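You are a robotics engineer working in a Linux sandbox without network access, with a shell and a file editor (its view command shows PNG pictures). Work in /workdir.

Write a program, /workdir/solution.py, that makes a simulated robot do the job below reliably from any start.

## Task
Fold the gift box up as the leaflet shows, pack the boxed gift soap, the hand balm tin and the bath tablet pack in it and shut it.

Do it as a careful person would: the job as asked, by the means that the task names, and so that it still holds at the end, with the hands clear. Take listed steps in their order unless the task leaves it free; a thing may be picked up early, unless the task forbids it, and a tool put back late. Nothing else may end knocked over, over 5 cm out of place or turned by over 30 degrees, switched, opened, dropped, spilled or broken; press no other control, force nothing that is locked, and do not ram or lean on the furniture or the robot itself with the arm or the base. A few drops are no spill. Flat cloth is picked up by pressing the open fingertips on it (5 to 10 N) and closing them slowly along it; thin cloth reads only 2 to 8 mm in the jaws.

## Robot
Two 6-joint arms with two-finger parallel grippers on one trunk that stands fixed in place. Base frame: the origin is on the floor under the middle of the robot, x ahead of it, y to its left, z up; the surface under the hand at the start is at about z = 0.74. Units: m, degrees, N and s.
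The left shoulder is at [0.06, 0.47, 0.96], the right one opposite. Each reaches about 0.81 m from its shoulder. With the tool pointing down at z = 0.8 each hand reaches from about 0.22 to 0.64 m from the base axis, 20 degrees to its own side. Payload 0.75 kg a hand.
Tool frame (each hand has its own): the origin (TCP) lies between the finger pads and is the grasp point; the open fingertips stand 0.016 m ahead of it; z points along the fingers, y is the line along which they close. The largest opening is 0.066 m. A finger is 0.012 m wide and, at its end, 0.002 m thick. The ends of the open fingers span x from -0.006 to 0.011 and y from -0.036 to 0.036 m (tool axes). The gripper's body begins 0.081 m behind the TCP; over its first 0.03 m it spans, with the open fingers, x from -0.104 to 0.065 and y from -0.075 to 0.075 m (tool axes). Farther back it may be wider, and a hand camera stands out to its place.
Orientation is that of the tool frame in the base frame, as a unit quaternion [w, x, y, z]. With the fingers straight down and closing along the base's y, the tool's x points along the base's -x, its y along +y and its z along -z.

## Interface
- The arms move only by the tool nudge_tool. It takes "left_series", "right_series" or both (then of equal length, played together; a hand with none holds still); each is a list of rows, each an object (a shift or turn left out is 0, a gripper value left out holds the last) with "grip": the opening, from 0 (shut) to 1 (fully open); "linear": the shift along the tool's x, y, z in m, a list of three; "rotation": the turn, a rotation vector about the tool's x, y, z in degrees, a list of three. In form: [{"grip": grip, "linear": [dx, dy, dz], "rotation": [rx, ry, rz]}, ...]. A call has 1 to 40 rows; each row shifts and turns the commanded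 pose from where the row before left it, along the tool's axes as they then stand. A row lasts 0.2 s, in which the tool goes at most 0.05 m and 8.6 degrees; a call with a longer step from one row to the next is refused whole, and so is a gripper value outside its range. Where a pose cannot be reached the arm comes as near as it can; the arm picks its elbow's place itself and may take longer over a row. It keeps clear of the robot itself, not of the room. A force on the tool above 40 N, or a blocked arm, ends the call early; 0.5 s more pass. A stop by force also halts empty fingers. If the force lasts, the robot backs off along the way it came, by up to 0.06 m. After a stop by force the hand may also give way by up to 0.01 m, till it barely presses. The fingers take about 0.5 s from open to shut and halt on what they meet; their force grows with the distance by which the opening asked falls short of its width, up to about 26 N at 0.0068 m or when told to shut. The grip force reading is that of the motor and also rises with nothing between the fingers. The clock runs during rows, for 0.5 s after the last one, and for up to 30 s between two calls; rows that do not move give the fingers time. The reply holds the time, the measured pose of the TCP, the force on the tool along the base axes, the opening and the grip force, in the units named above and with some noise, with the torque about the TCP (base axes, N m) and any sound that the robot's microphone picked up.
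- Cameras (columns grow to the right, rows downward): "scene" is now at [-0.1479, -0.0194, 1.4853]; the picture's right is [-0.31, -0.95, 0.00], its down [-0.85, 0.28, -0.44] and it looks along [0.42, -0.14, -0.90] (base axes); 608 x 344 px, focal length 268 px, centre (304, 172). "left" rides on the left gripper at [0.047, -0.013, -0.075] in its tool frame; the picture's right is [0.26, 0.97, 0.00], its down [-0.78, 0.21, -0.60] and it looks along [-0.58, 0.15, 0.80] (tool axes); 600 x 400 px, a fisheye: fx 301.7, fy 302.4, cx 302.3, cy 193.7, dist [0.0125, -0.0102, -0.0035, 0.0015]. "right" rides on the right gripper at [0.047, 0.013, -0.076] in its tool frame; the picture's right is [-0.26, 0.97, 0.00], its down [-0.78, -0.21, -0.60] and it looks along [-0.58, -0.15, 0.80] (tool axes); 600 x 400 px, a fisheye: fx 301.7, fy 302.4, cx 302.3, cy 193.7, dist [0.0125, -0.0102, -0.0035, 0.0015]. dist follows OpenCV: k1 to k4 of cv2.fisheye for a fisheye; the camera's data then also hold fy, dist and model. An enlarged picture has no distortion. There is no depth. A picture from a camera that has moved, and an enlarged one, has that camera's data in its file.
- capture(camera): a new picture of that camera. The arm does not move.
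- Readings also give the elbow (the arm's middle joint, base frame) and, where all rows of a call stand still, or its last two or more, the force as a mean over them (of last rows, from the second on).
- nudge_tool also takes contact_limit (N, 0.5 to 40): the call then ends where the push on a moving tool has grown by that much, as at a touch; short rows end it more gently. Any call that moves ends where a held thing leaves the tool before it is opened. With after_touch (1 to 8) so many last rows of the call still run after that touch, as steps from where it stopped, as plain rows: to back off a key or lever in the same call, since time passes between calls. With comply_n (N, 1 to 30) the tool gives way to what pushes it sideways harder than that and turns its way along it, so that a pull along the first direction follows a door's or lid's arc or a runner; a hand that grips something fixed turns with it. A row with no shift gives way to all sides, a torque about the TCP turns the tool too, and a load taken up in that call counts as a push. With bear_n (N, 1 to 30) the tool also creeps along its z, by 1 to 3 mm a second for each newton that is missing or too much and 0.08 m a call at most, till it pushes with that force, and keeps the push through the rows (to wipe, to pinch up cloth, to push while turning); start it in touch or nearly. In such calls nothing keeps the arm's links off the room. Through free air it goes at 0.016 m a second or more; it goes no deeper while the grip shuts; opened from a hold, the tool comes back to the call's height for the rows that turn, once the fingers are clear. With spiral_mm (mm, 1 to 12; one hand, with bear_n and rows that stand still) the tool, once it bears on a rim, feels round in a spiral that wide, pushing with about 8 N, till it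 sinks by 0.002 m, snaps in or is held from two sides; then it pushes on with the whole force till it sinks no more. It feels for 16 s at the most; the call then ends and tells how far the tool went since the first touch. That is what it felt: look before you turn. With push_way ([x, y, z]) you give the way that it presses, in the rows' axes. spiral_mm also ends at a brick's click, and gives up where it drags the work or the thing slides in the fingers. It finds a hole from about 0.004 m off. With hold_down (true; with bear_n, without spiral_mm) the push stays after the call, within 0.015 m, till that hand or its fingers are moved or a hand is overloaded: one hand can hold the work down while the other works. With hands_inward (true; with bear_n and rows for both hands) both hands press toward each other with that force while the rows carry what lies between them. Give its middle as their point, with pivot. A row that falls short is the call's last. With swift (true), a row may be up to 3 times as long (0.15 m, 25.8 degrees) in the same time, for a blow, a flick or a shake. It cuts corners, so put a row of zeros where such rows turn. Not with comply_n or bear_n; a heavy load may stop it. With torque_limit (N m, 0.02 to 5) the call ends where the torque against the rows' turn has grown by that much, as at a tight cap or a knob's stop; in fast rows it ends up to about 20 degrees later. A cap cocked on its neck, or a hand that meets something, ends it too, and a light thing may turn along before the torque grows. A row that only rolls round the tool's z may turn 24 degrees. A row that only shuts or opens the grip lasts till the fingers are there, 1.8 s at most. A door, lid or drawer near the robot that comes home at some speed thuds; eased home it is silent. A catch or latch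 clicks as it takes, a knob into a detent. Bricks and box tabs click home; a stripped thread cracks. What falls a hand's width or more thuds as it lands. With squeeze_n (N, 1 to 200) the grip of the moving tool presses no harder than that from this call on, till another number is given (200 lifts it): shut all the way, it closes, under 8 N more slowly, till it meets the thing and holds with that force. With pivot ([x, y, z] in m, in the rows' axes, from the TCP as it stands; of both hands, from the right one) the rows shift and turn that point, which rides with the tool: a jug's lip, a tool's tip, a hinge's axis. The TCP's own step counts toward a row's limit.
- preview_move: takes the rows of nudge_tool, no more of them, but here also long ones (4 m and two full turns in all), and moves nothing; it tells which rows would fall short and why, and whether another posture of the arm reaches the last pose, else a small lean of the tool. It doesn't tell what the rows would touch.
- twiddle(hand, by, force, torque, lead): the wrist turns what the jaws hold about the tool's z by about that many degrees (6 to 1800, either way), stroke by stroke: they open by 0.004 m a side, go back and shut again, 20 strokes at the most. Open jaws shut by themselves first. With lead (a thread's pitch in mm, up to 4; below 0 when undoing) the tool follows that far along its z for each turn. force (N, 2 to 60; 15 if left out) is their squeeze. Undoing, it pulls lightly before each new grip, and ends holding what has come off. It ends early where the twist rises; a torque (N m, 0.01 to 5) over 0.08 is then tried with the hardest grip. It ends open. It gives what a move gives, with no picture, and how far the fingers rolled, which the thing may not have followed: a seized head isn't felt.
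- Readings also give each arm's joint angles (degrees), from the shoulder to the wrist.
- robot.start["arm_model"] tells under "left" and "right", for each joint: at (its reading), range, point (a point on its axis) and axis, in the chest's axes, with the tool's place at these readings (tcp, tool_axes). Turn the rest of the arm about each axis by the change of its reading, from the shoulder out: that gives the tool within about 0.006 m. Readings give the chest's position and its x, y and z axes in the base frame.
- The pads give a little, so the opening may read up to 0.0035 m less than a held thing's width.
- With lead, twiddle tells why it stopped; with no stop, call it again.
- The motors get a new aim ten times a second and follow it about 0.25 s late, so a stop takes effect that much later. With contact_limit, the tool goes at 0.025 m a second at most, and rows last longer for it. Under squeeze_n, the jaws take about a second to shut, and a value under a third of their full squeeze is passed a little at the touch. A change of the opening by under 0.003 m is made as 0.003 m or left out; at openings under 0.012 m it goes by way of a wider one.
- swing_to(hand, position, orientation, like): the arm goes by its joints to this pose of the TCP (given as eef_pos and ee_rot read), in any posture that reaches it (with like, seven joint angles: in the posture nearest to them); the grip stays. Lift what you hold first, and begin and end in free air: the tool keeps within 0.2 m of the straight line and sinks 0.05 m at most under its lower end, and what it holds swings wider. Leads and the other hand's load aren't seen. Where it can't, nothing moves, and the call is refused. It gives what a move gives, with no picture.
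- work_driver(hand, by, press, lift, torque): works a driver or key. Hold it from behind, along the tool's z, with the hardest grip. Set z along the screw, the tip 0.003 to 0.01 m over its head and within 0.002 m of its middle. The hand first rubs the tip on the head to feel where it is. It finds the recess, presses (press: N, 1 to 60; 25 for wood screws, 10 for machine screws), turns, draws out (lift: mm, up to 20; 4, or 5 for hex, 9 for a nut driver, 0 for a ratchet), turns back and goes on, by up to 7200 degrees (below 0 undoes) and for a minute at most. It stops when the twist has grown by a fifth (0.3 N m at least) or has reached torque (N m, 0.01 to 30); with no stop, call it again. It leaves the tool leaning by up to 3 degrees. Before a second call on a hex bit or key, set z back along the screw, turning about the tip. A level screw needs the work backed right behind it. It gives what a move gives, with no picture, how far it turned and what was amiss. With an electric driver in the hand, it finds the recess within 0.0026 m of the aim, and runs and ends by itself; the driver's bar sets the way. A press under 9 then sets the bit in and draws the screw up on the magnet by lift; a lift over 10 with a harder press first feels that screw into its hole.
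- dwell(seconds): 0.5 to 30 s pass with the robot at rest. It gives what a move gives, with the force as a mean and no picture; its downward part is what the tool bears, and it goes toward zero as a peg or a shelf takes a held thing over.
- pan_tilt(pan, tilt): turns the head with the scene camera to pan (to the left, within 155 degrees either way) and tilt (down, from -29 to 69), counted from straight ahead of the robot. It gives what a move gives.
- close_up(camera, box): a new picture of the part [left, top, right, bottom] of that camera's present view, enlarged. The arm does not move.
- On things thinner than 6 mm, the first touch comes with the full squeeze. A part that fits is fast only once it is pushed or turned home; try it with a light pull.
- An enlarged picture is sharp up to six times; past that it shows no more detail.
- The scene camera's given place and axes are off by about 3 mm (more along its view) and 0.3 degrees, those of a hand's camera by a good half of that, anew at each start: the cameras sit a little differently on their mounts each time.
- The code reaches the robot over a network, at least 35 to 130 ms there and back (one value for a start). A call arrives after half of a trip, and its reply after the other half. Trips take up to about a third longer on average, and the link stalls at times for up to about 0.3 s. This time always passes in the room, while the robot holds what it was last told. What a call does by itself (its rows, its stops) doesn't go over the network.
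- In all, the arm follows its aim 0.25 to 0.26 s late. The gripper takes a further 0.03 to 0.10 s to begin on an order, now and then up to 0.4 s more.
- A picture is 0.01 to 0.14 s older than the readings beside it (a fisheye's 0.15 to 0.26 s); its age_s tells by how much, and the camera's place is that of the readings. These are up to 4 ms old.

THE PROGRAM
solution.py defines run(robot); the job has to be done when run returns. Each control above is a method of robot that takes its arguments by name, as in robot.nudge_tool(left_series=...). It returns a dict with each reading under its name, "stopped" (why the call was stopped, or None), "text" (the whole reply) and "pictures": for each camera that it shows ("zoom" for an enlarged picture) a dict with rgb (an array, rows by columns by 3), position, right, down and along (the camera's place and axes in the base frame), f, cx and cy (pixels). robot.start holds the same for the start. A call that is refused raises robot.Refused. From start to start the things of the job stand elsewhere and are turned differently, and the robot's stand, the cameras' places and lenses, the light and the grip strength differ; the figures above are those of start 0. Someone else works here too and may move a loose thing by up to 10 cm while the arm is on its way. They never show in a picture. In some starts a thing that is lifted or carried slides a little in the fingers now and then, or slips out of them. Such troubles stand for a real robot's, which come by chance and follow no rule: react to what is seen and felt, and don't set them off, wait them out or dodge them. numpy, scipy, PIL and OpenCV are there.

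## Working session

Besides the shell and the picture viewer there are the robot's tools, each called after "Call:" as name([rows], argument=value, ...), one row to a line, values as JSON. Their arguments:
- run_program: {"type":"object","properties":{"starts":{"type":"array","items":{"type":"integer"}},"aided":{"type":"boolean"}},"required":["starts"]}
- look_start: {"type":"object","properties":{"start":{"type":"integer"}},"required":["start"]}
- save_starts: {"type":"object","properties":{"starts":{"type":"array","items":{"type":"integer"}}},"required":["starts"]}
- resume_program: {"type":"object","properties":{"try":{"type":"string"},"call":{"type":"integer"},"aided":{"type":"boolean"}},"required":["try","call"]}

Start 0 reads:
time_s: 0.0
left_eef_pos: [0.3425, 0.0845, 0.9742]
left_ee_rot: [-0.006, 0.002, 1.0, 0.009]
left_contact_force: [1.3, -0.4, -0.1]
left_ft_torque: [-0.01, -0.03, -0.05]
left_opening: 0.0659
left_grasp_force: 0.0
left_joint angles: [53.8, 25.7, 0.0, 70.1, -0.1, 85.5, 53.5]
left_elbow: [0.1689, 0.322, 1.2039]
right_eef_pos: [0.3568, -0.2175, 1.0537]
right_ee_rot: [-0.007, -0.001, 1.0, -0.006]
right_contact_force: [-0.6, -0.2, -0.3]
right_ft_torque: [-0.06, -0.03, 0.01]
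right_opening: 0.0659
right_grasp_force: 0.0
right_joint angles: [40.4, 6.6, 0.0, 83.0, 0.0, 91.6, 40.3]
right_elbow: [0.1309, -0.409, 1.2511]
chest position: [0.0, 0.0002, 0.9601]
chest axes: [[1.0, -0.0002, 0.0], [0.0002, 1.0, 0.0], [0.0, 0.0, 1.0]]
head pan, tilt: [-18.3, 63.8]
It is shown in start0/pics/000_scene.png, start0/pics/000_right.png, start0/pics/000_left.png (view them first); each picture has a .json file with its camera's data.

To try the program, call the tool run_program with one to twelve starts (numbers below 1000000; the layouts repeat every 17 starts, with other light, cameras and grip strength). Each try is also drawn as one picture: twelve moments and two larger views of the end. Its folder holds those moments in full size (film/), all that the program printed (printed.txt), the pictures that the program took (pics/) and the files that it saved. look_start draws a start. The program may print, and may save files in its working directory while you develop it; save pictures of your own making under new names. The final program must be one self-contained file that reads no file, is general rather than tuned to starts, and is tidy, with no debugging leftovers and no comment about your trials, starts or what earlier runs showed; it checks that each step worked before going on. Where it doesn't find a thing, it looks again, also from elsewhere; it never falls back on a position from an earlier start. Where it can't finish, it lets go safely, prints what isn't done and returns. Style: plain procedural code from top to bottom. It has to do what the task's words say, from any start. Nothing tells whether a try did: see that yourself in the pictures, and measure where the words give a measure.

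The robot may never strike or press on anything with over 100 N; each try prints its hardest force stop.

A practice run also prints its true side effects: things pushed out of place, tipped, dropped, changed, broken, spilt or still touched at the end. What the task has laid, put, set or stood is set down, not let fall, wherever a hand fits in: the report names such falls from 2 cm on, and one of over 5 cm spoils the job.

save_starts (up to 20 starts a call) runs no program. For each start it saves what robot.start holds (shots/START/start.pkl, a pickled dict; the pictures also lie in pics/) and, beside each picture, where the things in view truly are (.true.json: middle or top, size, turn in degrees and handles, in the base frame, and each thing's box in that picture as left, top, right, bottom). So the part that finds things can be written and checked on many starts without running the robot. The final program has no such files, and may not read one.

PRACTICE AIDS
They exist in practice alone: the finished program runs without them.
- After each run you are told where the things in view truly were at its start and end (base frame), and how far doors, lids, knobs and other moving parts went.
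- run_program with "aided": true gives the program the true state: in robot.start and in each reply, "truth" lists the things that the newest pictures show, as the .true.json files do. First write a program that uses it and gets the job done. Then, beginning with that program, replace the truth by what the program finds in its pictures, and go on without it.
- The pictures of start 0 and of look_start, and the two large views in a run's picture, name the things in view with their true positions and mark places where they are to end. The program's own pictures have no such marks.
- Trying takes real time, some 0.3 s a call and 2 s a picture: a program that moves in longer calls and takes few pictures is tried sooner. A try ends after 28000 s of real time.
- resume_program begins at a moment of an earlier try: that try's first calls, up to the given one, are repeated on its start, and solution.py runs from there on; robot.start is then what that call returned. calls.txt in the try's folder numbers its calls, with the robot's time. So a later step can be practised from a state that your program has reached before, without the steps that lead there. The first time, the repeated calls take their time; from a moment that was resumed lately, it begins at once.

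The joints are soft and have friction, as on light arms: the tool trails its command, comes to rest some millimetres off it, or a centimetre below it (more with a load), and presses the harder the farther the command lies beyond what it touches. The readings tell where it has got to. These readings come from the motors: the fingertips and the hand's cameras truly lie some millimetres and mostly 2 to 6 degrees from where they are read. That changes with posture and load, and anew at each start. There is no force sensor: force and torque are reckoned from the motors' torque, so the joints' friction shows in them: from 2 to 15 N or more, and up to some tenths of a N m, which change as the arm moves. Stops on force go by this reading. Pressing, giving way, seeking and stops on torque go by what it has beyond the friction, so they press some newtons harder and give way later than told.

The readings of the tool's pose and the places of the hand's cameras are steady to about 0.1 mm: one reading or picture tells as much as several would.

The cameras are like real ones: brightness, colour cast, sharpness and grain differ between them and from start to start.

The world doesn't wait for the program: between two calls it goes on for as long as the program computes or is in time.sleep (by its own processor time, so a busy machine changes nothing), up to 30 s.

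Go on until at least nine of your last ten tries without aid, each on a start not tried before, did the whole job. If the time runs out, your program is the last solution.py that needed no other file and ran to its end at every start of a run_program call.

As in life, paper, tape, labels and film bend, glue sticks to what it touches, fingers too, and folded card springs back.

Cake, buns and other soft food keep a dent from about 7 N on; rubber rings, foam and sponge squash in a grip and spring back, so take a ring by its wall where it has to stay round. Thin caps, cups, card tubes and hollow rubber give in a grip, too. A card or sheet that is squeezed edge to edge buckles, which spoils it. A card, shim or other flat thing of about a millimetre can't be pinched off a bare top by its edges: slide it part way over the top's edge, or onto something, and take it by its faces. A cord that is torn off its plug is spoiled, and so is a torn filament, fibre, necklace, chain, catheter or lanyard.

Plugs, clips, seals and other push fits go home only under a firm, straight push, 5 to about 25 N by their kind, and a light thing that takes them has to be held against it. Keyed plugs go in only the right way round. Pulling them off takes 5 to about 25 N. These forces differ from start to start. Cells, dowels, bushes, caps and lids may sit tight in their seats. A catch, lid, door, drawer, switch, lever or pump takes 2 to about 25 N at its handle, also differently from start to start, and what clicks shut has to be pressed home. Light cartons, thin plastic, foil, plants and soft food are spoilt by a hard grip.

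```bash
cd /workdir; ls -laR . | head -50; cat start0/pics/*.json; nproc; free -g; python3 -c "import cv2, scipy, numpy; print(cv2.__version__, scipy.__version__, numpy.__version__)"
```

```text
.:
total 16
drwxr-xr-x  4 agent agent 4096 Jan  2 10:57 .
drwxr-xr-x 22 root  root  4096 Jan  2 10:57 ..
drwxr-xr-x  2 agent agent 4096 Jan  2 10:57 pics
drwxr-xr-x  3 agent agent 4096 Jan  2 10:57 start0

./pics:
total 8
drwxr-xr-x 2 agent agent 4096 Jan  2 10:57 .
drwxr-xr-x 4 agent agent 4096 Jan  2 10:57 ..

./start0:
total 12
drwxr-xr-x 3 agent agent 4096 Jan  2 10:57 .
drwxr-xr-x 4 agent agent 4096 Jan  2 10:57 ..
drwxr-xr-x 2 agent agent 4096 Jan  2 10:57 pics

./start0/pics:
total 1024
drwxr-xr-x 2 agent agent   4096 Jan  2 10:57 .
drwxr-xr-x 3 agent agent   4096 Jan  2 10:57 ..
-rw-r--r-- 1 agent agent    275 Jan  1  1970 000_left.json
-rw-r--r-- 1 agent agent 349906 Jan  1  1970 000_left.png
-rw-r--r-- 1 agent agent    277 Jan  1  1970 000_right.json
-rw-r--r-- 1 agent agent 326312 Jan  1  1970 000_right.png
-rw-r--r-- 1 agent agent    201 Jan  1  1970 000_scene.json
-rw-r--r-- 1 agent agent 345699 Jan  1  1970 000_scene.png
{"position": [0.2968, 0.0715, 1.0511], "right": [-0.2525, 0.9674, 0.0211], "down": [0.7834, 0.1915, 0.5913], "along": [0.5679, 0.1658, -0.8062], "f": 301.7, "cx": 302.3, "cy": 193.7, "fy": 302.4, "dist": [0.0125, -0.0102, -0.0035, 0.0015], "model": "fisheye", "age_s": 0.192}{"position": [0.3099, -0.2032, 1.1296], "right": [0.2542, 0.967, -0.0167], "down": [0.7843, -0.1959, 0.5886], "along": [0.5659, -0.1627, -0.8083], "f": 301.7, "cx": 302.3, "cy": 193.7, "fy": 302.4, "dist": [0.0125, -0.0102, -0.0035, 0.0015], "model": "fisheye", "age_s": 0.169}{"position": [-0.1479, -0.0194, 1.4853], "right": [-0.3134, -0.9496, 0.0], "down": [-0.8517, 0.2811, -0.4422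], "along": [0.4199, -0.1386, -0.8969], "f": 267.5, "cx": 304.0, "cy": 172.0, "age_s": 0.042}2
               total        used        free      shared  buff/cache   available
Mem:               3           0           3           0           0           3
Swap:              0           0           0
4.12.0 1.16.1 2.3.5
```

View /workdir/start0/pics/000_scene.png

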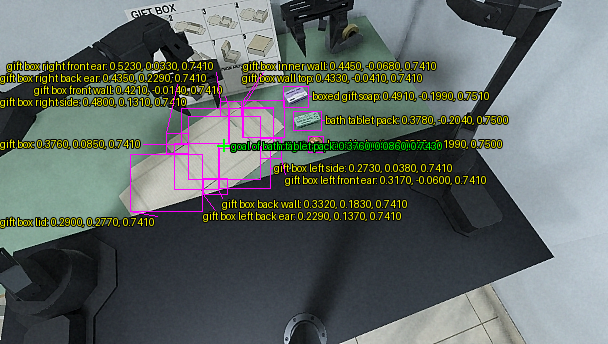

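View /workdir/start0/pics/000_right.png

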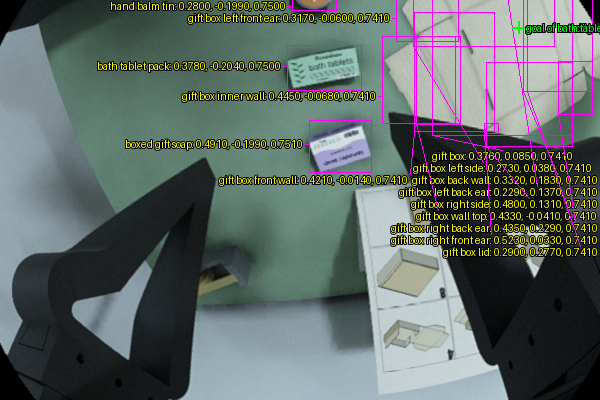

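View /workdir/start0/pics/000_left.png

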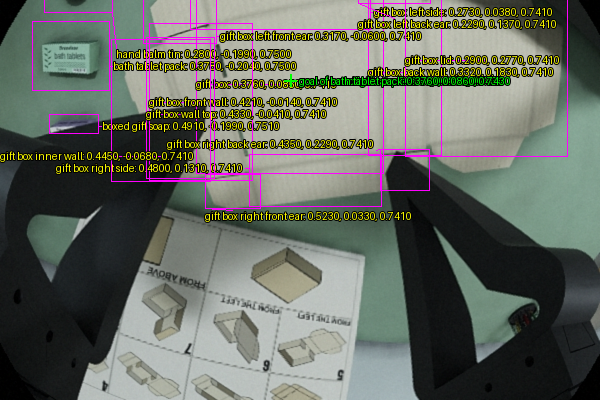

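Call:
save_starts(starts=[0,1,2,3,4,5,6,7,8,9,10,11,12,13,14,15,16])

```text
shots/0: start.pkl, pics/000_scene.true.json, pics/000_right.true.json, pics/000_left.true.json
shots/1: start.pkl, pics/000_scene.true.json, pics/000_right.true.json, pics/000_left.true.json
shots/2: start.pkl, pics/000_scene.true.json, pics/000_right.true.json, pics/000_left.true.json
shots/3: start.pkl, pics/000_scene.true.json, pics/000_right.true.json, pics/000_left.true.json
shots/4: start.pkl, pics/000_scene.true.json, pics/000_right.true.json, pics/000_left.true.json
shots/5: start.pkl, pics/000_scene.true.json, pics/000_right.true.json, pics/000_left.true.json
shots/6: start.pkl, pics/000_scene.true.json, pics/000_right.true.json, pics/000_left.true.json
shots/7: start.pkl, pics/000_scene.true.json, pics/000_right.true.json, pics/000_left.true.json
shots/8: start.pkl, pics/000_scene.true.json, pics/000_right.true.json, pics/000_left.true.json
shots/9: start.pkl, pics/000_scene.true.json, pics/000_right.true.json, pics/000_left.true.json
shots/10: start.pkl, pics/000_scene.true.json, pics/000_right.true.json, pics/000_left.true.json
shots/11: start.pkl, pics/000_scene.true.json, pics/000_right.true.json, pics/000_left.true.json
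shots/12: start.pkl, pics/000_scene.true.json, pics/000_right.true.json, pics/000_left.true.json
shots/13: start.pkl, pics/000_scene.true.json, pics/000_right.true.json, pics/000_left.true.json
shots/14: start.pkl, pics/000_scene.true.json, pics/000_right.true.json, pics/000_left.true.json
shots/15: start.pkl, pics/000_scene.true.json, pics/000_right.true.json, pics/000_left.true.json
shots/16: start.pkl, pics/000_scene.true.json, pics/000_right.true.json, pics/000_left.true.json
```

Call:
look_start(start=1)

```text
time_s: 0.0
left_eef_pos: [0.3546, 0.2671, 1.0308]
left_ee_rot: [-0.007, 0.002, 1.0, 0.006]
left_contact_force: [-0.2, 0.6, 0.3]
left_ft_torque: [-0.02, -0.01, -0.01]
left_opening: 0.0661
left_grasp_force: 0.0
left_joint angles: [34.6, 0.6, 0.0, 94.9, -0.1, 85.6, 34.3]
left_elbow: [0.1121, 0.4341, 1.259]
right_eef_pos: [0.2848, -0.0401, 1.0401]
right_ee_rot: [-0.007, -0.004, 1.0, -0.01]
right_contact_force: [-0.3, 0.1, -0.6]
right_ft_torque: [0.02, -0.01, 0.02]
right_opening: 0.0661
right_grasp_force: 0.1
right_joint angles: [62.3, 27.9, 0.0, 53.9, 0.1, 99.6, 61.8]
right_elbow: [0.15, -0.2989, 1.197]
chest position: [0.0001, -0.0002, 0.9601]
chest axes: [[1.0, -0.0002, 0.0], [0.0002, 1.0, 0.0], [0.0, 0.0, 1.0]]
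head pan, tilt: [-10.8, 62.2]
pictures: runs/002_start1/pics/000_scene.png, runs/002_start1/pics/000_right.png, runs/002_start1/pics/000_left.png
```

```bash
cd /workdir; ls -R shots/0 runs; cat shots/0/pics/000_scene.true.json; python3 -c "
import pickle
s=pickle.load(open('shots/0/start.pkl','rb'))
for k,v in s.items():
    if k=='pictures':
        for c,p in v.items(): print(c,{a:(b if a!='rgb' else b.shape) for a,b in p.items()})
    else: print(k,v)
"
```

```text
runs:
002_start1

runs/002_start1:
pics

runs/002_start1/pics:
000_left.json
000_left.png
000_right.json
000_right.png
000_scene.json
000_scene.png

shots/0:
pics
start.pkl

shots/0/pics:
000_left.json
000_left.png
000_left.true.json
000_right.json
000_right.png
000_right.true.json
000_scene.json
000_scene.png
000_scene.true.json
{"time_s": 0.0, "things": [{"name": "gift box", "centre": [0.376, 0.085, 0.741], "size": [0.173, 0.163, 0.003], "yaw": 24.0, "tilt": 0, "foot_top_z": [0.74, 0.743], "box": [188, 116, 260, 179]}, {"name": "boxed gift soap", "centre": [0.491, -0.199, 0.751], "size": [0.075, 0.048, 0.022], "yaw": -79.0, "tilt": 0, "foot_top_z": [0.74, 0.762], "box": [283, 86, 308, 107]}, {"name": "gift box inside", "top": [0.376, 0.086, 0.743], "size": [0.146, 0.126], "yaw": 24.0}, {"name": "hand balm tin", "centre": [0.28, -0.199, 0.75], "size": [0.048, 0.048, 0.02], "yaw": 32.0, "tilt": 0, "foot_top_z": [0.74, 0.76], "box": [308, 136, 323, 152]}, {"name": "bath tablet pack", "centre": [0.378, -0.204, 0.75], "size": [0.085, 0.036, 0.02], "yaw": 92.0, "tilt": 0, "foot_top_z": [0.74, 0.76], "box": [293, 111, 321, 130]}, {"name": "gift box left side", "centre": [0.273, 0.038, 0.741], "moves": "turns", "axis": [-0.41, 0.91, 0.0], "pivot": [0.297, 0.049, 0.741], "now": -0.0, "shut_open": [90.0, 0.0], "box":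 [219, 148, 270, 188]}, {"name": "gift box back wall", "centre": [0.332, 0.183, 0.741], "moves": "turns", "axis": [0.91, 0.41, 0.0], "pivot": [0.343, 0.159, 0.741], "now": -0.0, "shut_open": [90.0, 0.0], "box": [174, 143, 218, 189]}, {"name": "gift box left back ear", "centre": [0.229, 0.137, 0.741], "handles": [[0.23, 0.162, 0.741]], "moves": "turns", "axis": [0.91, 0.41, 0.0], "pivot": [0.24, 0.109, 0.741], "now": 0.0, "shut_open": [90.0, 0.0], "box": [203, 178, 227, 194]}, {"name": "gift box front wall", "centre": [0.421, -0.014, 0.741], "moves": "turns", "axis": [-0.91, -0.41, 0.0], "pivot": [0.41, 0.01, 0.741], "now": -0.0, "shut_open": [90.0, 0.0], "box": [229, 108, 273, 147]}, {"name": "gift box left front ear", "centre": [0.317, -0.06, 0.741], "handles": [[0.336, -0.076, 0.741]], "moves": "turns", "axis": [-0.91, -0.41, 0.0], "pivot": [0.304, -0.033, 0.741], "now": -0.0, "shut_open": [90.0, 0.0], "box": [260, 138, 281, 158]}, {"name": "gift box right side", "centre": [0.48, 0.131, 0.741], "moves": "turns", "axis": [0.41, -0.91, 0.0], "pivot": [0.455, 0.12, 0.741], "now": -0.0, "shut_open": [90.0, 0.0], "box": [181, 108, 228, 143]}, {"name": "gift box wall top", "centre": [0.433, -0.041, 0.741], "moves": "turns", "axis": [-0.91, -0.41, 0.0], "pivot": [0.431, -0.038, 0.741], "now": -0.0, "shut_open": [90.0, 0.0], "box": [242, 107, 273, 137]}, {"name": "gift box right back ear", "centre": [0.435, 0.229, 0.741], "handles": [[0.422, 0.248, 0.741]], "moves": "turns", "axis": [0.91, 0.41, 0.0], "pivot": [0.448, 0.202, 0.741], "now": 0.0, "shut_open": [90.0, 0.0], "box": [166, 133, 188, 153]}, {"name": "gift box inner wall", "centre": [0.445, -0.068, 0.741], "handles": [[0.452, -0.085, 0.741]], "moves": "turns", "axis": [-0.91, -0.41, 0.0], "pivot": [0.434, -0.044, 0.741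], "now": -0.0, "shut_open": [90.0, 0.0], "box": [243, 100, 284, 137]}, {"name": "gift box right front ear", "centre": [0.523, 0.033, 0.741], "handles": [[0.529, 0.01, 0.741]], "moves": "turns", "axis": [-0.91, -0.41, 0.0], "pivot": [0.512, 0.06, 0.741], "now": -0.0, "shut_open": [90.0, 0.0], "box": [220, 101, 241, 116]}, {"name": "gift box lid", "centre": [0.29, 0.277, 0.741], "moves": "turns", "axis": [0.91, 0.41, 0.0], "pivot": [0.321, 0.207, 0.741], "now": 0.0, "shut_open": [90.0, 0.0], "box": [130, 154, 202, 211]}]}stopped None
text time_s: 0.0
left_eef_pos: [0.3425, 0.0845, 0.9742]
left_ee_rot: [-0.006, 0.002, 1.0, 0.009]
left_contact_force: [1.3, -0.4, -0.1]
left_ft_torque: [-0.01, -0.03, -0.05]
left_opening: 0.0659
left_grasp_force: 0.0
left_joint angles: [53.8, 25.7, 0.0, 70.1, -0.1, 85.5, 53.5]
left_elbow: [0.1689, 0.322, 1.2039]
right_eef_pos: [0.3568, -0.2175, 1.0537]
right_ee_rot: [-0.007, -0.001, 1.0, -0.006]
right_contact_force: [-0.6, -0.2, -0.3]
right_ft_torque: [-0.06, -0.03, 0.01]
right_opening: 0.0659
right_grasp_force: 0.0
right_joint angles: [40.4, 6.6, 0.0, 83.0, 0.0, 91.6, 40.3]
right_elbow: [0.1309, -0.409, 1.2511]
chest position: [0.0, 0.0002, 0.9601]
chest axes: [[1.0, -0.0002, 0.0], [0.0002, 1.0, 0.0], [0.0, 0.0, 1.0]]
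head pan, tilt: [-18.3, 63.8]
time_s 0.0
left_eef_pos [0.3425, 0.0845, 0.9742]
left_ee_rot [-0.006, 0.002, 1.0, 0.009]
left_contact_force [1.3, -0.4, -0.1]
left_ft_torque [-0.01, -0.03, -0.05]
left_opening 0.0659
left_grasp_force 0.0
left_joint angles [53.8, 25.7, 0.0, 70.1, -0.1, 85.5, 53.5]
left_elbow [0.1689, 0.322, 1.2039]
right_eef_pos [0.3568, -0.2175, 1.0537]
right_ee_rot [-0.007, -0.001, 1.0, -0.006]
right_contact_force [-0.6, -0.2, -0.3]
right_ft_torque [-0.06, -0.03, 0.01]
right_opening 0.0659
right_grasp_force 0.0
right_joint angles [40.4, 6.6, 0.0, 83.0, 0.0, 91.6, 40.3]
right_elbow [0.1309, -0.409, 1.2511]
chest position [0.0, 0.0002, 0.9601]
chest axes [[1.0, -0.0002, 0.0], [0.0002, 1.0, 0.0], [0.0, 0.0, 1.0]]
head pan, tilt [-18.3, 63.8]
scene {'position': array([-0.1479, -0.0194,  1.4853]), 'right': array([-0.3134, -0.9496,  0.    ]), 'down': array([-0.8517,  0.2811, -0.4422]), 'along': array([ 0.4199, -0.1386, -0.8969]), 'f': 267.5, 'cx': 304.0, 'cy': 172.0, 'age_s': 0.042, 'rgb': (344, 608, 3)}
right {'position': array([ 0.3099, -0.2032,  1.1296]), 'right': array([ 0.2542,  0.967 , -0.0167]), 'down': array([ 0.7843, -0.1959,  0.5886]), 'along': array([ 0.5659, -0.1627, -0.8083]), 'f': 301.7, 'cx': 302.3, 'cy': 193.7, 'fy': 302.4, 'dist': array([ 0.0125, -0.0102, -0.0035,  0.0015]), 'model': 'fisheye', 'age_s': 0.169, 'rgb': (400, 600, 3)}
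left {'position': array([0.2968, 0.0715, 1.0511]), 'right': array([-0.2525,  0.9674,  0.0211]), 'down': array([0.7834, 0.1915, 0.5913]), 'along': array([ 0.5679,  0.1658, -0.8062]), 'f': 301.7, 'cx': 302.3, 'cy': 193.7, 'fy': 302.4, 'dist': array([ 0.0125, -0.0102, -0.0035,  0.0015]), 'model': 'fisheye', 'age_s': 0.192, 'rgb': (400, 600, 3)}
arm_model {'left': {'at': [53.77, 25.74, 0.0, 70.08, -0.05, 85.49, 53.54], 'range': [[-175.0, 175.0], [-104.0, 70.0], [0.0, 0.0], [2.0, 178.0], [-175.0, 175.0], [-105.0, 126.0], [-175.0, 175.0]], 'point': [[0.06, 0.47, -0.0481], [0.06, 0.47, 0.0], [0.06, 0.47, 0.0], [0.1687, 0.3216, 0.2444], [0.2863, 0.1611, 0.2241], [0.3451, 0.0809, 0.2139], [0.3438, 0.0829, 0.1092]], 'axis': [[0.0, 0.0, -1.0], [0.8067, 0.591, 0.0], [0.0, 0.0, 0.0], [0.8067, 0.591, 0.0], [-0.5879, 0.8025, 0.1014], [0.8067, 0.5909, 0.0009], [0.0128, -0.0191, 0.9997]], 'slides': [False, False, False, False, False, False, False], 'tcp': [0.3426, 0.0847, 0.0142], 'tool_axes': [[-0.9999, 0.0032, 0.0121], [0.0035, 0.9998, 0.019], [-0.012, 0.0191, -0.9997]]}, 'right': {'at': [40.42, 6.61, 0.0, 82.97, -0.02, 91.56, 40.27], 'range': [[-175.0, 175.0], [-104.0, 70.0], [0.0, 0.0], [2.0, 178.0], [-175.0, 175.0], [-105.0, 126.0], [-175.0, 175.0]], 'point': [[0.06, -0.47, -0.048], [0.06, -0.47, 0.0], [0.06, -0.47, 0.0], [0.1313, -0.4093, 0.2911], [0.2836, -0.2796, 0.2926], [0.3597, -0.2148, 0.2933], [0.3582, -0.2161, 0.1886]], 'axis': [[0.0, 0.0, 1.0], [-0.6483, 0.7613, 0.0], [0.0, 0.0, 0.0], [-0.6483, 0.7613, 0.0], [0.7613, 0.6483, 0.0073], [-0.6483, 0.7613, -0.0003], [-0.0149, -0.0131, -0.9998]], 'slides': [False, False, False, False, False, False, False], 'tcp': [0.3568, -0.2174, 0.0936], 'tool_axes': [[-0.9999, -0.0017, 0.0141], [-0.0019, 0.9999, -0.0131], [-0.0141, -0.0131, -0.9998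]]}}
```

View /workdir/shots/0/pics/000_scene.png

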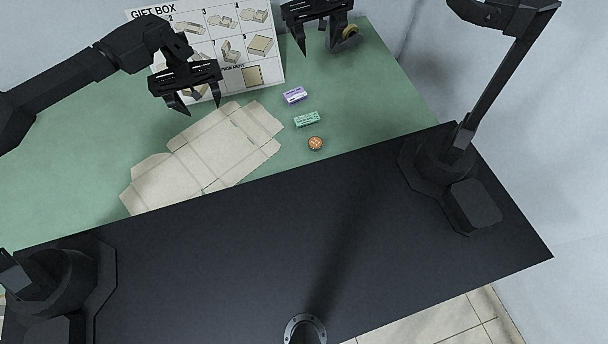

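```bash
cd /workdir; mkdir -p tmp; cat > tmp/mont.py <<'E'
import cv2, numpy as np, json
ims=[]
for i in range(17):
    im=cv2.imread(f'shots/{i}/pics/000_scene.png'); cv2.putText(im,str(i),(5,330),0,1,(0,255,255),2); ims.append(im)
    t=json.load(open(f'shots/{i}/pics/000_scene.true.json'))['things']
    print(i,[(x['name'][:10],x.get('centre'),x.get('size'),x.get('yaw')) for x in t if 'moves' not in x and 'inside' not in x['name']], len(t))
ims.append(np.zeros_like(ims[0]))
cv2.imwrite('tmp/m1.png',np.vstack([np.hstack(ims[i*3:i*3+3]) for i in range(3)]))
cv2.imwrite('tmp/m2.png',np.vstack([np.hstack(ims[i*3:i*3+3]) for i in range(3,6)]))
E
python3 tmp/mont.py
cat > solution.py <<'E'
import numpy as np
def run(robot):
    print([m for m in dir(robot) if not m.startswith('_')])
    r=robot.swing_to(hand='left', position=[0.30,0.40,1.05], orientation=[0,0,1,0])
    print(r['text'])
    r=robot.swing_to(hand='right', position=[0.30,-0.40,1.05], orientation=[0,0,1,0])
    print(r['text'])
    r=robot.pan_tilt(pan=0,tilt=50)
    r=robot.capture(camera='scene')
    print(r['text'])
    print(r.get('truth'))
    p=r['pictures']['scene']
    def proj(X):
        d=np.array(X)-p['position']
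        return p['cx']+p['f']*d@p['right']/(d@p['along']), p['cy']+p['f']*d@p['down']/(d@p['along'])
    u,v=proj([0.64,0.05,0.83])
    r=robot.close_up(camera='scene',box=[int(u-80),int(v-50),int(u+80),int(v+50)])
    print(r['text'])
    for du in (-35,35):
        for dv in (-22,22):
            r=robot.close_up(camera='scene',box=[int(u+du-45),int(v+dv-28),int(u+du+45),int(v+dv+28)])
    u,v=proj([0.376,0.085,0.74])
    r=robot.close_up(camera='scene',box=[int(u-110),int(v-60),int(u+90),int(v+60)])
    print({k:(v if k!='rgb' else v.shape) for k,v in r['pictures']['zoom'].items()})
E
```

```text
0 [('gift box', [0.376, 0.085, 0.741], [0.173, 0.163, 0.003], 24.0), ('boxed gift', [0.491, -0.199, 0.751], [0.075, 0.048, 0.022], -79.0), ('hand balm ', [0.28, -0.199, 0.75], [0.048, 0.048, 0.02], 32.0), ('bath table', [0.378, -0.204, 0.75], [0.085, 0.036, 0.02], 92.0)] 16
1 [('gift box', [0.466, 0.253, 0.741], [0.173, 0.163, 0.003], -2.0), ('boxed gift', [0.305, 0.032, 0.751], [0.075, 0.048, 0.022], -40.0), ('hand balm ', [0.484, -0.071, 0.75], [0.048, 0.048, 0.02], 73.0), ('bath table', [0.529, -0.213, 0.75], [0.085, 0.036, 0.02], -110.0)] 16
2 [('gift box', [0.354, 0.102, 0.741], [0.173, 0.163, 0.003], 14.0), ('boxed gift', [0.263, -0.189, 0.751], [0.075, 0.048, 0.022], 111.0), ('hand balm ', [0.387, -0.298, 0.75], [0.048, 0.048, 0.02], 64.0), ('bath table', [0.572, -0.225, 0.75], [0.085, 0.036, 0.02], 180.0)] 16
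3 [('gift box', [0.389, 0.151, 0.741], [0.173, 0.163, 0.003], -1.0), ('boxed gift', [0.328, -0.149, 0.751], [0.075, 0.048, 0.022], -31.0), ('hand balm ', [0.611, -0.178, 0.75], [0.048, 0.048, 0.02], 78.0), ('bath table', [0.514, -0.096, 0.75], [0.085, 0.036, 0.02], 101.0)] 16
4 [('gift box', [0.427, 0.158, 0.741], [0.173, 0.163, 0.003], 24.0), ('boxed gift', [0.305, -0.138, 0.751], [0.075, 0.048, 0.022], 32.0), ('hand balm ', [0.549, -0.092, 0.75], [0.048, 0.048, 0.02], -13.0), ('bath table', [0.427, -0.269, 0.75], [0.085, 0.036, 0.02], 9.0)] 16
5 [('gift box', [0.288, 0.135, 0.741], [0.173, 0.163, 0.003], 2.0), ('boxed gift', [0.311, -0.141, 0.751], [0.075, 0.048, 0.022], 177.0), ('hand balm ', [0.437, -0.065, 0.75], [0.048, 0.048, 0.02], -41.0), ('bath table', [0.535, -0.107, 0.75], [0.085, 0.036, 0.02], -155.0)] 16
6 [('gift box', [0.37, 0.148, 0.741], [0.173, 0.163, 0.003], -17.0), ('boxed gift', [0.508, -0.176, 0.751], [0.075, 0.048, 0.022], 136.0), ('hand balm ', [0.544, 0.026, 0.75], [0.048, 0.048, 0.02], 80.0), ('bath table', [0.398, -0.21, 0.75], [0.085, 0.036, 0.02], 55.0)] 16
7 [('gift box', [0.336, 0.16, 0.741], [0.173, 0.163, 0.003], -8.0), ('boxed gift', [0.311, -0.268, 0.751], [0.075, 0.048, 0.022], -115.0), ('hand balm ', [0.322, -0.125, 0.75], [0.048, 0.048, 0.02], 97.0), ('bath table', [0.397, -0.135, 0.75], [0.085, 0.036, 0.02], 84.0), ('leaflet', [0.601, 0.233, 0.873], [0.42, 0.193, 0.265], -89.0)] 16
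8 [('gift box', [0.41, 0.122, 0.741], [0.173, 0.163, 0.003], -14.0), ('boxed gift', [0.356, -0.182, 0.751], [0.075, 0.048, 0.022], -155.0), ('hand balm ', [0.338, -0.267, 0.75], [0.048, 0.048, 0.02], -72.0), ('bath table', [0.533, -0.154, 0.75], [0.085, 0.036, 0.02], -1.0)] 16
9 [('gift box', [0.376, 0.08, 0.741], [0.173, 0.163, 0.003], 3.0), ('boxed gift', [0.308, -0.243, 0.751], [0.075, 0.048, 0.022], 0.0), ('hand balm ', [0.596, -0.162, 0.75], [0.048, 0.048, 0.02], -147.0), ('bath table', [0.437, -0.194, 0.75], [0.085, 0.036, 0.02], 147.0)] 16
10 [('gift box', [0.414, 0.246, 0.741], [0.173, 0.163, 0.003], 1.0), ('boxed gift', [0.27, -0.099, 0.751], [0.075, 0.048, 0.022], 109.0), ('hand balm ', [0.509, -0.038, 0.75], [0.048, 0.048, 0.02], -21.0), ('bath table', [0.425, -0.127, 0.75], [0.085, 0.036, 0.02], 17.0)] 16
11 [('gift box', [0.44, 0.174, 0.741], [0.173, 0.163, 0.003], 11.0), ('boxed gift', [0.36, -0.038, 0.751], [0.075, 0.048, 0.022], -94.0), ('hand balm ', [0.536, -0.076, 0.75], [0.048, 0.048, 0.02], -75.0), ('bath table', [0.525, -0.152, 0.75], [0.085, 0.036, 0.02], -16.0)] 16
12 [('gift box', [0.415, 0.059, 0.741], [0.173, 0.163, 0.003], 35.0), ('boxed gift', [0.433, -0.231, 0.751], [0.075, 0.048, 0.022], 111.0), ('hand balm ', [0.339, -0.325, 0.75], [0.048, 0.048, 0.02], -60.0), ('bath table', [0.343, -0.187, 0.75], [0.085, 0.036, 0.02], 67.0)] 16
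13 [('gift box', [0.322, 0.106, 0.741], [0.173, 0.163, 0.003], 9.0), ('boxed gift', [0.34, -0.24, 0.751], [0.075, 0.048, 0.022], 61.0), ('hand balm ', [0.32, -0.147, 0.75], [0.048, 0.048, 0.02], -97.0), ('bath table', [0.52, -0.106, 0.75], [0.085, 0.036, 0.02], 116.0)] 16
14 [('gift box', [0.271, 0.22, 0.741], [0.173, 0.163, 0.003], -18.0), ('boxed gift', [0.319, -0.089, 0.751], [0.075, 0.048, 0.022], 72.0), ('hand balm ', [0.544, -0.024, 0.75], [0.048, 0.048, 0.02], 69.0), ('bath table', [0.462, 0.086, 0.75], [0.085, 0.036, 0.02], 164.0)] 16
15 [('gift box', [0.324, 0.164, 0.741], [0.173, 0.163, 0.003], -12.0), ('boxed gift', [0.392, -0.099, 0.751], [0.075, 0.048, 0.022], 127.0), ('hand balm ', [0.289, -0.209, 0.75], [0.048, 0.048, 0.02], -162.0), ('bath table', [0.388, -0.205, 0.75], [0.085, 0.036, 0.02], -159.0), ('tape dispe', [0.698, -0.37, 0.776], [0.15, 0.058, 0.072], -78.0)] 16
16 [('gift box', [0.327, 0.101, 0.741], [0.173, 0.163, 0.003], 7.0), ('boxed gift', [0.346, -0.198, 0.751], [0.075, 0.048, 0.022], 136.0), ('hand balm ', [0.505, -0.088, 0.75], [0.048, 0.048, 0.02], -2.0), ('bath table', [0.56, -0.175, 0.75], [0.085, 0.036, 0.02], 38.0)] 16
```

View /workdir/tmp/m1.png

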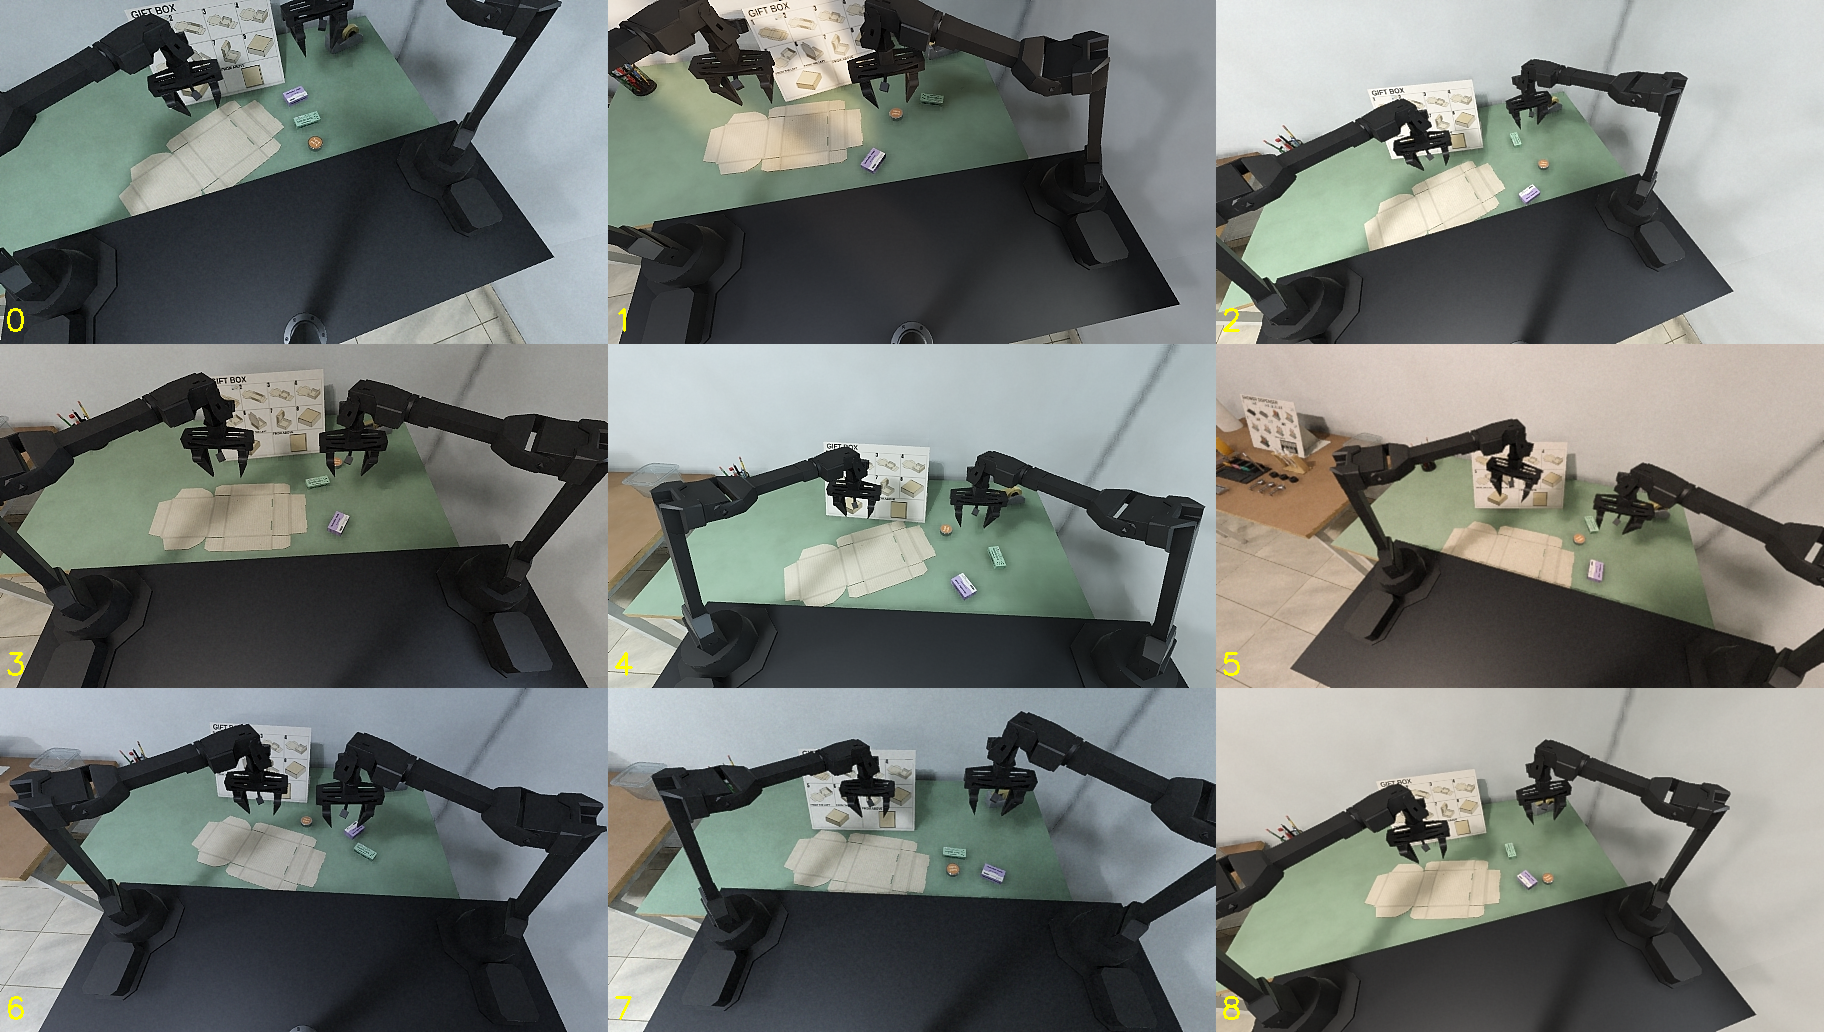

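View /workdir/tmp/m2.png

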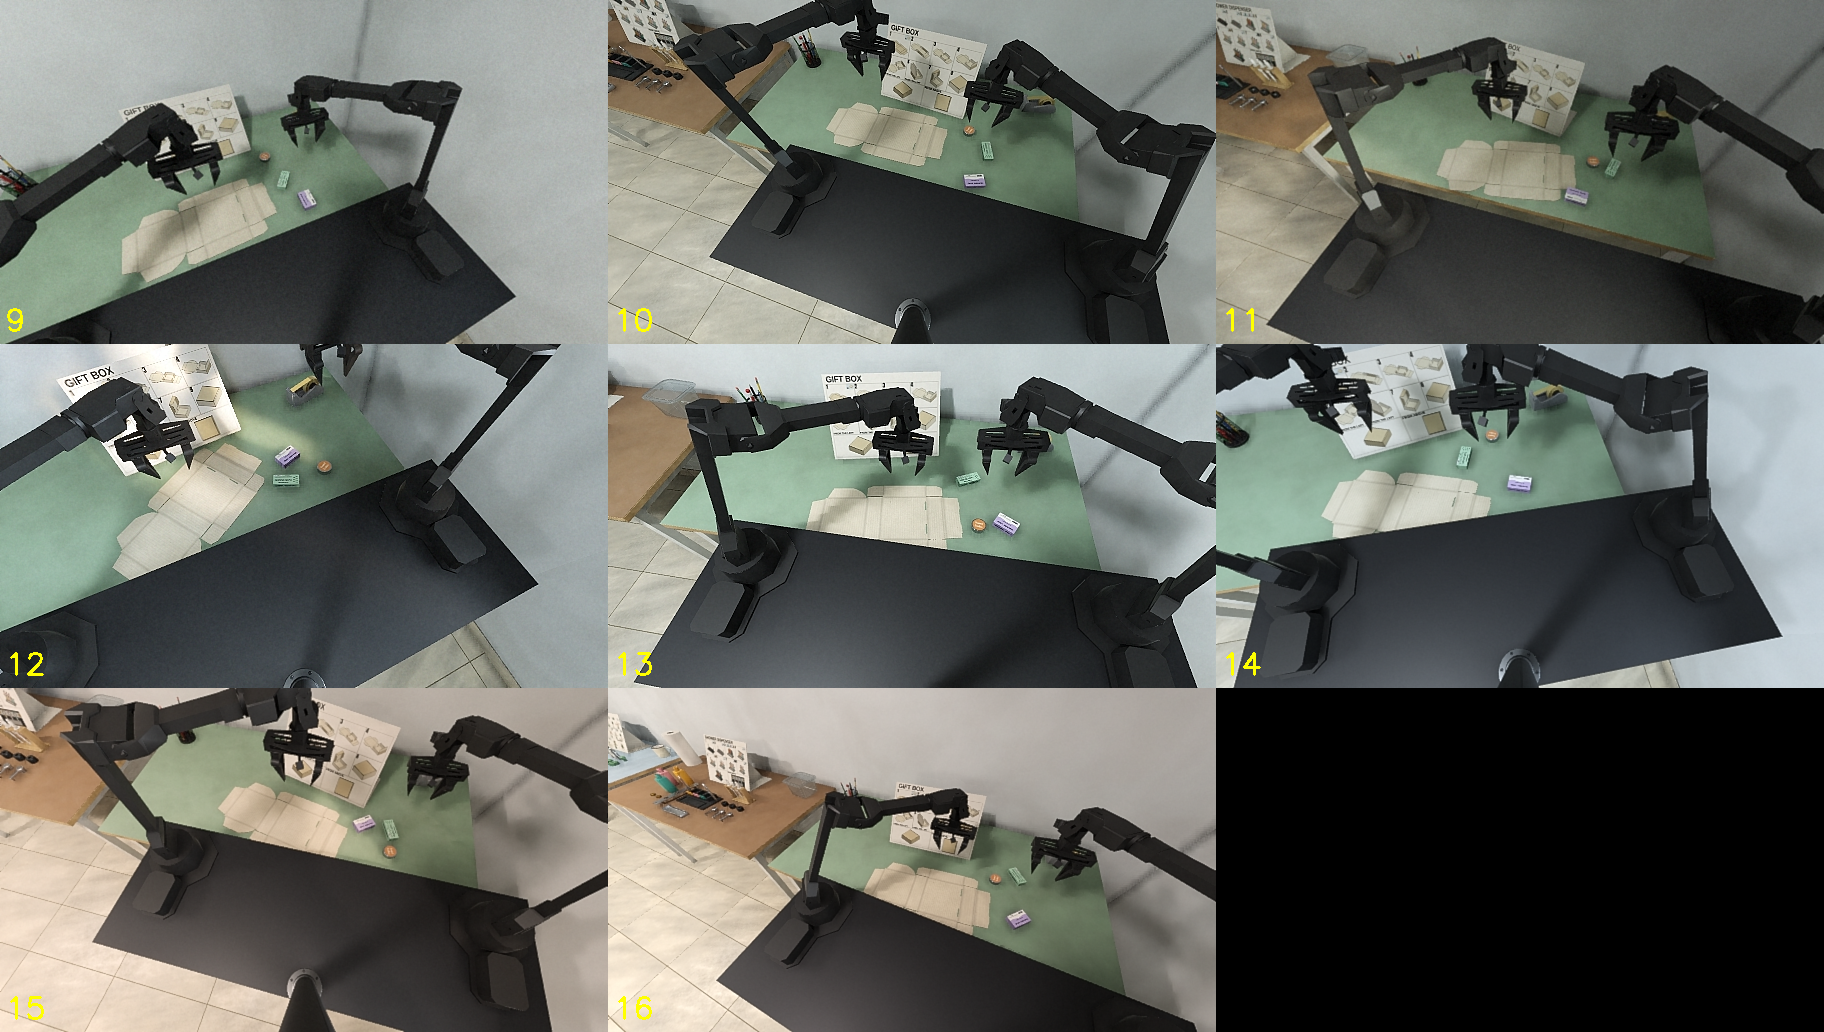

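Call:
run_program(starts=[0], aided=true)

```text
start 0: the program ran to its end; ended at 5 s after 10 calls; force stops 0; side effects: none; picture: runs/003_start0/film.png
truly, at the start (base frame, m): gift box middle [0.376, 0.085, 0.741], turned 24.0 degrees; boxed gift soap middle [0.491, -0.199, 0.751], turned -79.0 degrees; gift box inside top [0.376, 0.086, 0.743], turned 24.0 degrees; hand balm tin middle [0.28, -0.199, 0.75], turned 32.0 degrees; bath tablet pack middle [0.378, -0.204, 0.75], turned 92.0 degrees; gift box left side middle [0.273, 0.038, 0.741], turned to -0.0 degrees (shut 90.0, open 0.0); gift box back wall middle [0.332, 0.183, 0.741], turned to -0.0 degrees (shut 90.0, open 0.0); gift box left back ear middle [0.229, 0.137, 0.741], turned to 0.0 degrees (shut 90.0, open 0.0); gift box front wall middle [0.421, -0.014, 0.741], turned to -0.0 degrees (shut 90.0, open 0.0); gift box left front ear middle [0.317, -0.06, 0.741], turned to -0.0 degrees (shut 90.0, open 0.0); gift box right side middle [0.48, 0.131, 0.741], turned to -0.0 degrees (shut 90.0, open 0.0); gift box wall top middle [0.433, -0.041, 0.741], turned to -0.0 degrees (shut 90.0, open 0.0); gift box right back ear middle [0.435, 0.229, 0.741], turned to 0.0 degrees (shut 90.0, open 0.0); gift box inner wall middle [0.445, -0.068, 0.741], turned to -0.0 degrees (shut 90.0, open 0.0); gift box right front ear middle [0.523, 0.033, 0.741], turned to -0.0 degrees (shut 90.0, open 0.0); gift box lid middle [0.29, 0.277, 0.741], turned to 0.0 degrees (shut 90.0, open 0.0)
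truly, at the end (base frame, m): gift box middle [0.376, 0.085, 0.741], turned 24.0 degrees; boxed gift soap middle [0.491, -0.199, 0.751], turned -79.0 degrees; gift box inside top [0.376, 0.086, 0.743], turned 24.0 degrees; hand balm tin middle [0.28, -0.199, 0.75], turned 32.0 degrees; bath tablet pack middle [0.378, -0.204, 0.75], turned 92.0 degrees; gift box lid flap middle [0.25, 0.367, 0.741], turned to 0.0 degrees (shut 90.0, open 0.0); gift box right lid wing middle [0.382, 0.322, 0.741], turned to 0.0 degrees (shut 90.0, open 0.0); gift box lid middle [0.29, 0.277, 0.741], turned to 0.0 degrees (shut 90.0, open 0.0); gift box left lid wing middle [0.195, 0.239, 0.741], turned to 0.0 degrees (shut 90.0, open 0.0); gift box back wall middle [0.332, 0.183, 0.741], turned to -0.0 degrees (shut 90.0, open 0.0); gift box right back ear middle [0.435, 0.229, 0.741], turned to 0.0 degrees (shut 90.0, open 0.0); gift box left back ear middle [0.229, 0.137, 0.741], turned to 0.0 degrees (shut 90.0, open 0.0); gift box right side middle [0.48, 0.131, 0.741], turned to -0.0 degrees (shut 90.0, open 0.0)
truly, parts that move: gift box left side turns from 90 (shut) to 0 (open) degrees: -0 at the start, -0 to -0 on the way, -0 at the end; gift box back wall turns from 90 (shut) to 0 (open) degrees: -0 at the start, -0 to -0 on the way, -0 at the end; gift box left back ear turns from 90 (shut) to 0 (open) degrees: 0 at the start, 0 to 0 on the way, 0 at the end; gift box front wall turns from 90 (shut) to 0 (open) degrees: -0 at the start, -0 to -0 on the way, -0 at the end; gift box left front ear turns from 90 (shut) to 0 (open) degrees: -0 at the start, -0 to -0 on the way, -0 at the end; gift box right side turns from 90 (shut) to 0 (open) degrees: -0 at the start,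 -0 to -0 on the way, -0 at the end; gift box wall top turns from 90 (shut) to 0 (open) degrees: -0 at the start, -0 to -0 on the way, -0 at the end; gift box right back ear turns from 90 (shut) to 0 (open) degrees: 0 at the start, 0 to 0 on the way, 0 at the end
op_z': [0.74, 0.743]}, {'name': 'boxed gift soap', 'centre': [0.491, -0.199, 0.751], 'size': [0.075, 0.048, 0.022], 'yaw': -79.0, 'tilt': 0, 'foot_top_z': [0.74, 0.762]}, {'name': 'gift box inside', 'top': [0.376, 0.086, 0.743], 'size': [0.146, 0.126], 'yaw': 24.0}, {'name': 'hand balm tin', 'centre': [0.28, -0.199, 0.75], 'size': [0.048, 0.048, 0.02], 'yaw': 32.0, 'tilt': 0, 'foot_top_z': [0.74, 0.76]}, {'name': 'bath tablet pack', 'centre': [0.378, -0.204, 0.75], 'size': [0.085, 0.036, 0.02], 'yaw': 92.0, 'tilt': 0, 'foot_top_z': [0.74, 0.76]}, {'name': 'gift box lid flap', 'centre': [0.25, 0.367, 0.741], 'handles': [[0.244, 0.381, 0.741]], 'moves': 'turns', 'axis': [0.91, 0.41, 0.0], 'pivot': [0.259, 0.347, 0.741], 'now': 0.0, 'shut_open': [90.0, 0.0]}, {'name': 'gift box right lid wing', 'centre': [0.382, 0.322, 0.741], 'handles': [[0.392, 0.341, 0.741]], 'moves': 'turns', 'axis': [0.41, -0.91, 0.0], 'pivot': [0.365, 0.311, 0.741], 'now': 0.0, 'shut_open': [90.0, 0.0]}, {'name': 'gift box lid', 'centre': [0.29, 0.277, 0.741], 'moves': 'turns', 'axis': [0.91, 0.41, 0.0], 'pivot': [0.321, 0.207, 0.741], 'now': 0.0, 'shut_open': [90.0, 0.0]}, {'name': 'gift box left lid wing', 'centre': [0.195, 0.239, 0.741], 'handles': [[0.175, 0.243, 0.741]], 'moves': 'turns', 'axis': [-0.41, 0.91, 0.0], 'pivot': [0.215, 0.244, 0.741], 'now': 0.0, 'shut_open': [90.0, 0.0]}, {'name': 'gift box back wall', 'centre': [0.332, 0.183, 0.741], 'moves': 'turns', 'axis': [0.91, 0.41, 0.0], 'pivot': [0.343, 0.159, 0.741], 'now': -0.0,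 'shut_open': [90.0, 0.0]}, {'name': 'gift box right back ear', 'centre': [0.435, 0.229, 0.741], 'handles': [[0.422, 0.248, 0.741]], 'moves': 'turns', 'axis': [0.91, 0.41, 0.0], 'pivot': [0.448, 0.202, 0.741], 'now': 0.0, 'shut_open': [90.0, 0.0]}, {'name': 'gift box left back ear', 'centre': [0.229, 0.137, 0.741], 'handles': [[0.23, 0.162, 0.741]], 'moves': 'turns', 'axis': [0.91, 0.41, 0.0], 'pivot': [0.24, 0.109, 0.741], 'now': 0.0, 'shut_open': [90.0, 0.0]}, {'name': 'gift box right side', 'centre': [0.48, 0.131, 0.741], 'moves': 'turns', 'axis': [0.41, -0.91, 0.0], 'pivot': [0.455, 0.12, 0.741], 'now': -0.0, 'shut_open': [90.0, 0.0]}]
3.44 times; it has an f, cx and cy of its own
{'position': array([-1.3010e-01,  1.0000e-04,  1.5021e+00]), 'right': array([ 0.0012, -1.    ,  0.    ]), 'down': array([-0.7667, -0.0009, -0.642 ]), 'along': array([ 0.642 ,  0.0008, -0.7667]), 'f': 766.8, 'cx': 404.3, 'cy': 88.9, 'age_s': 0.034, 'rgb': (344, 608, 3)}
```

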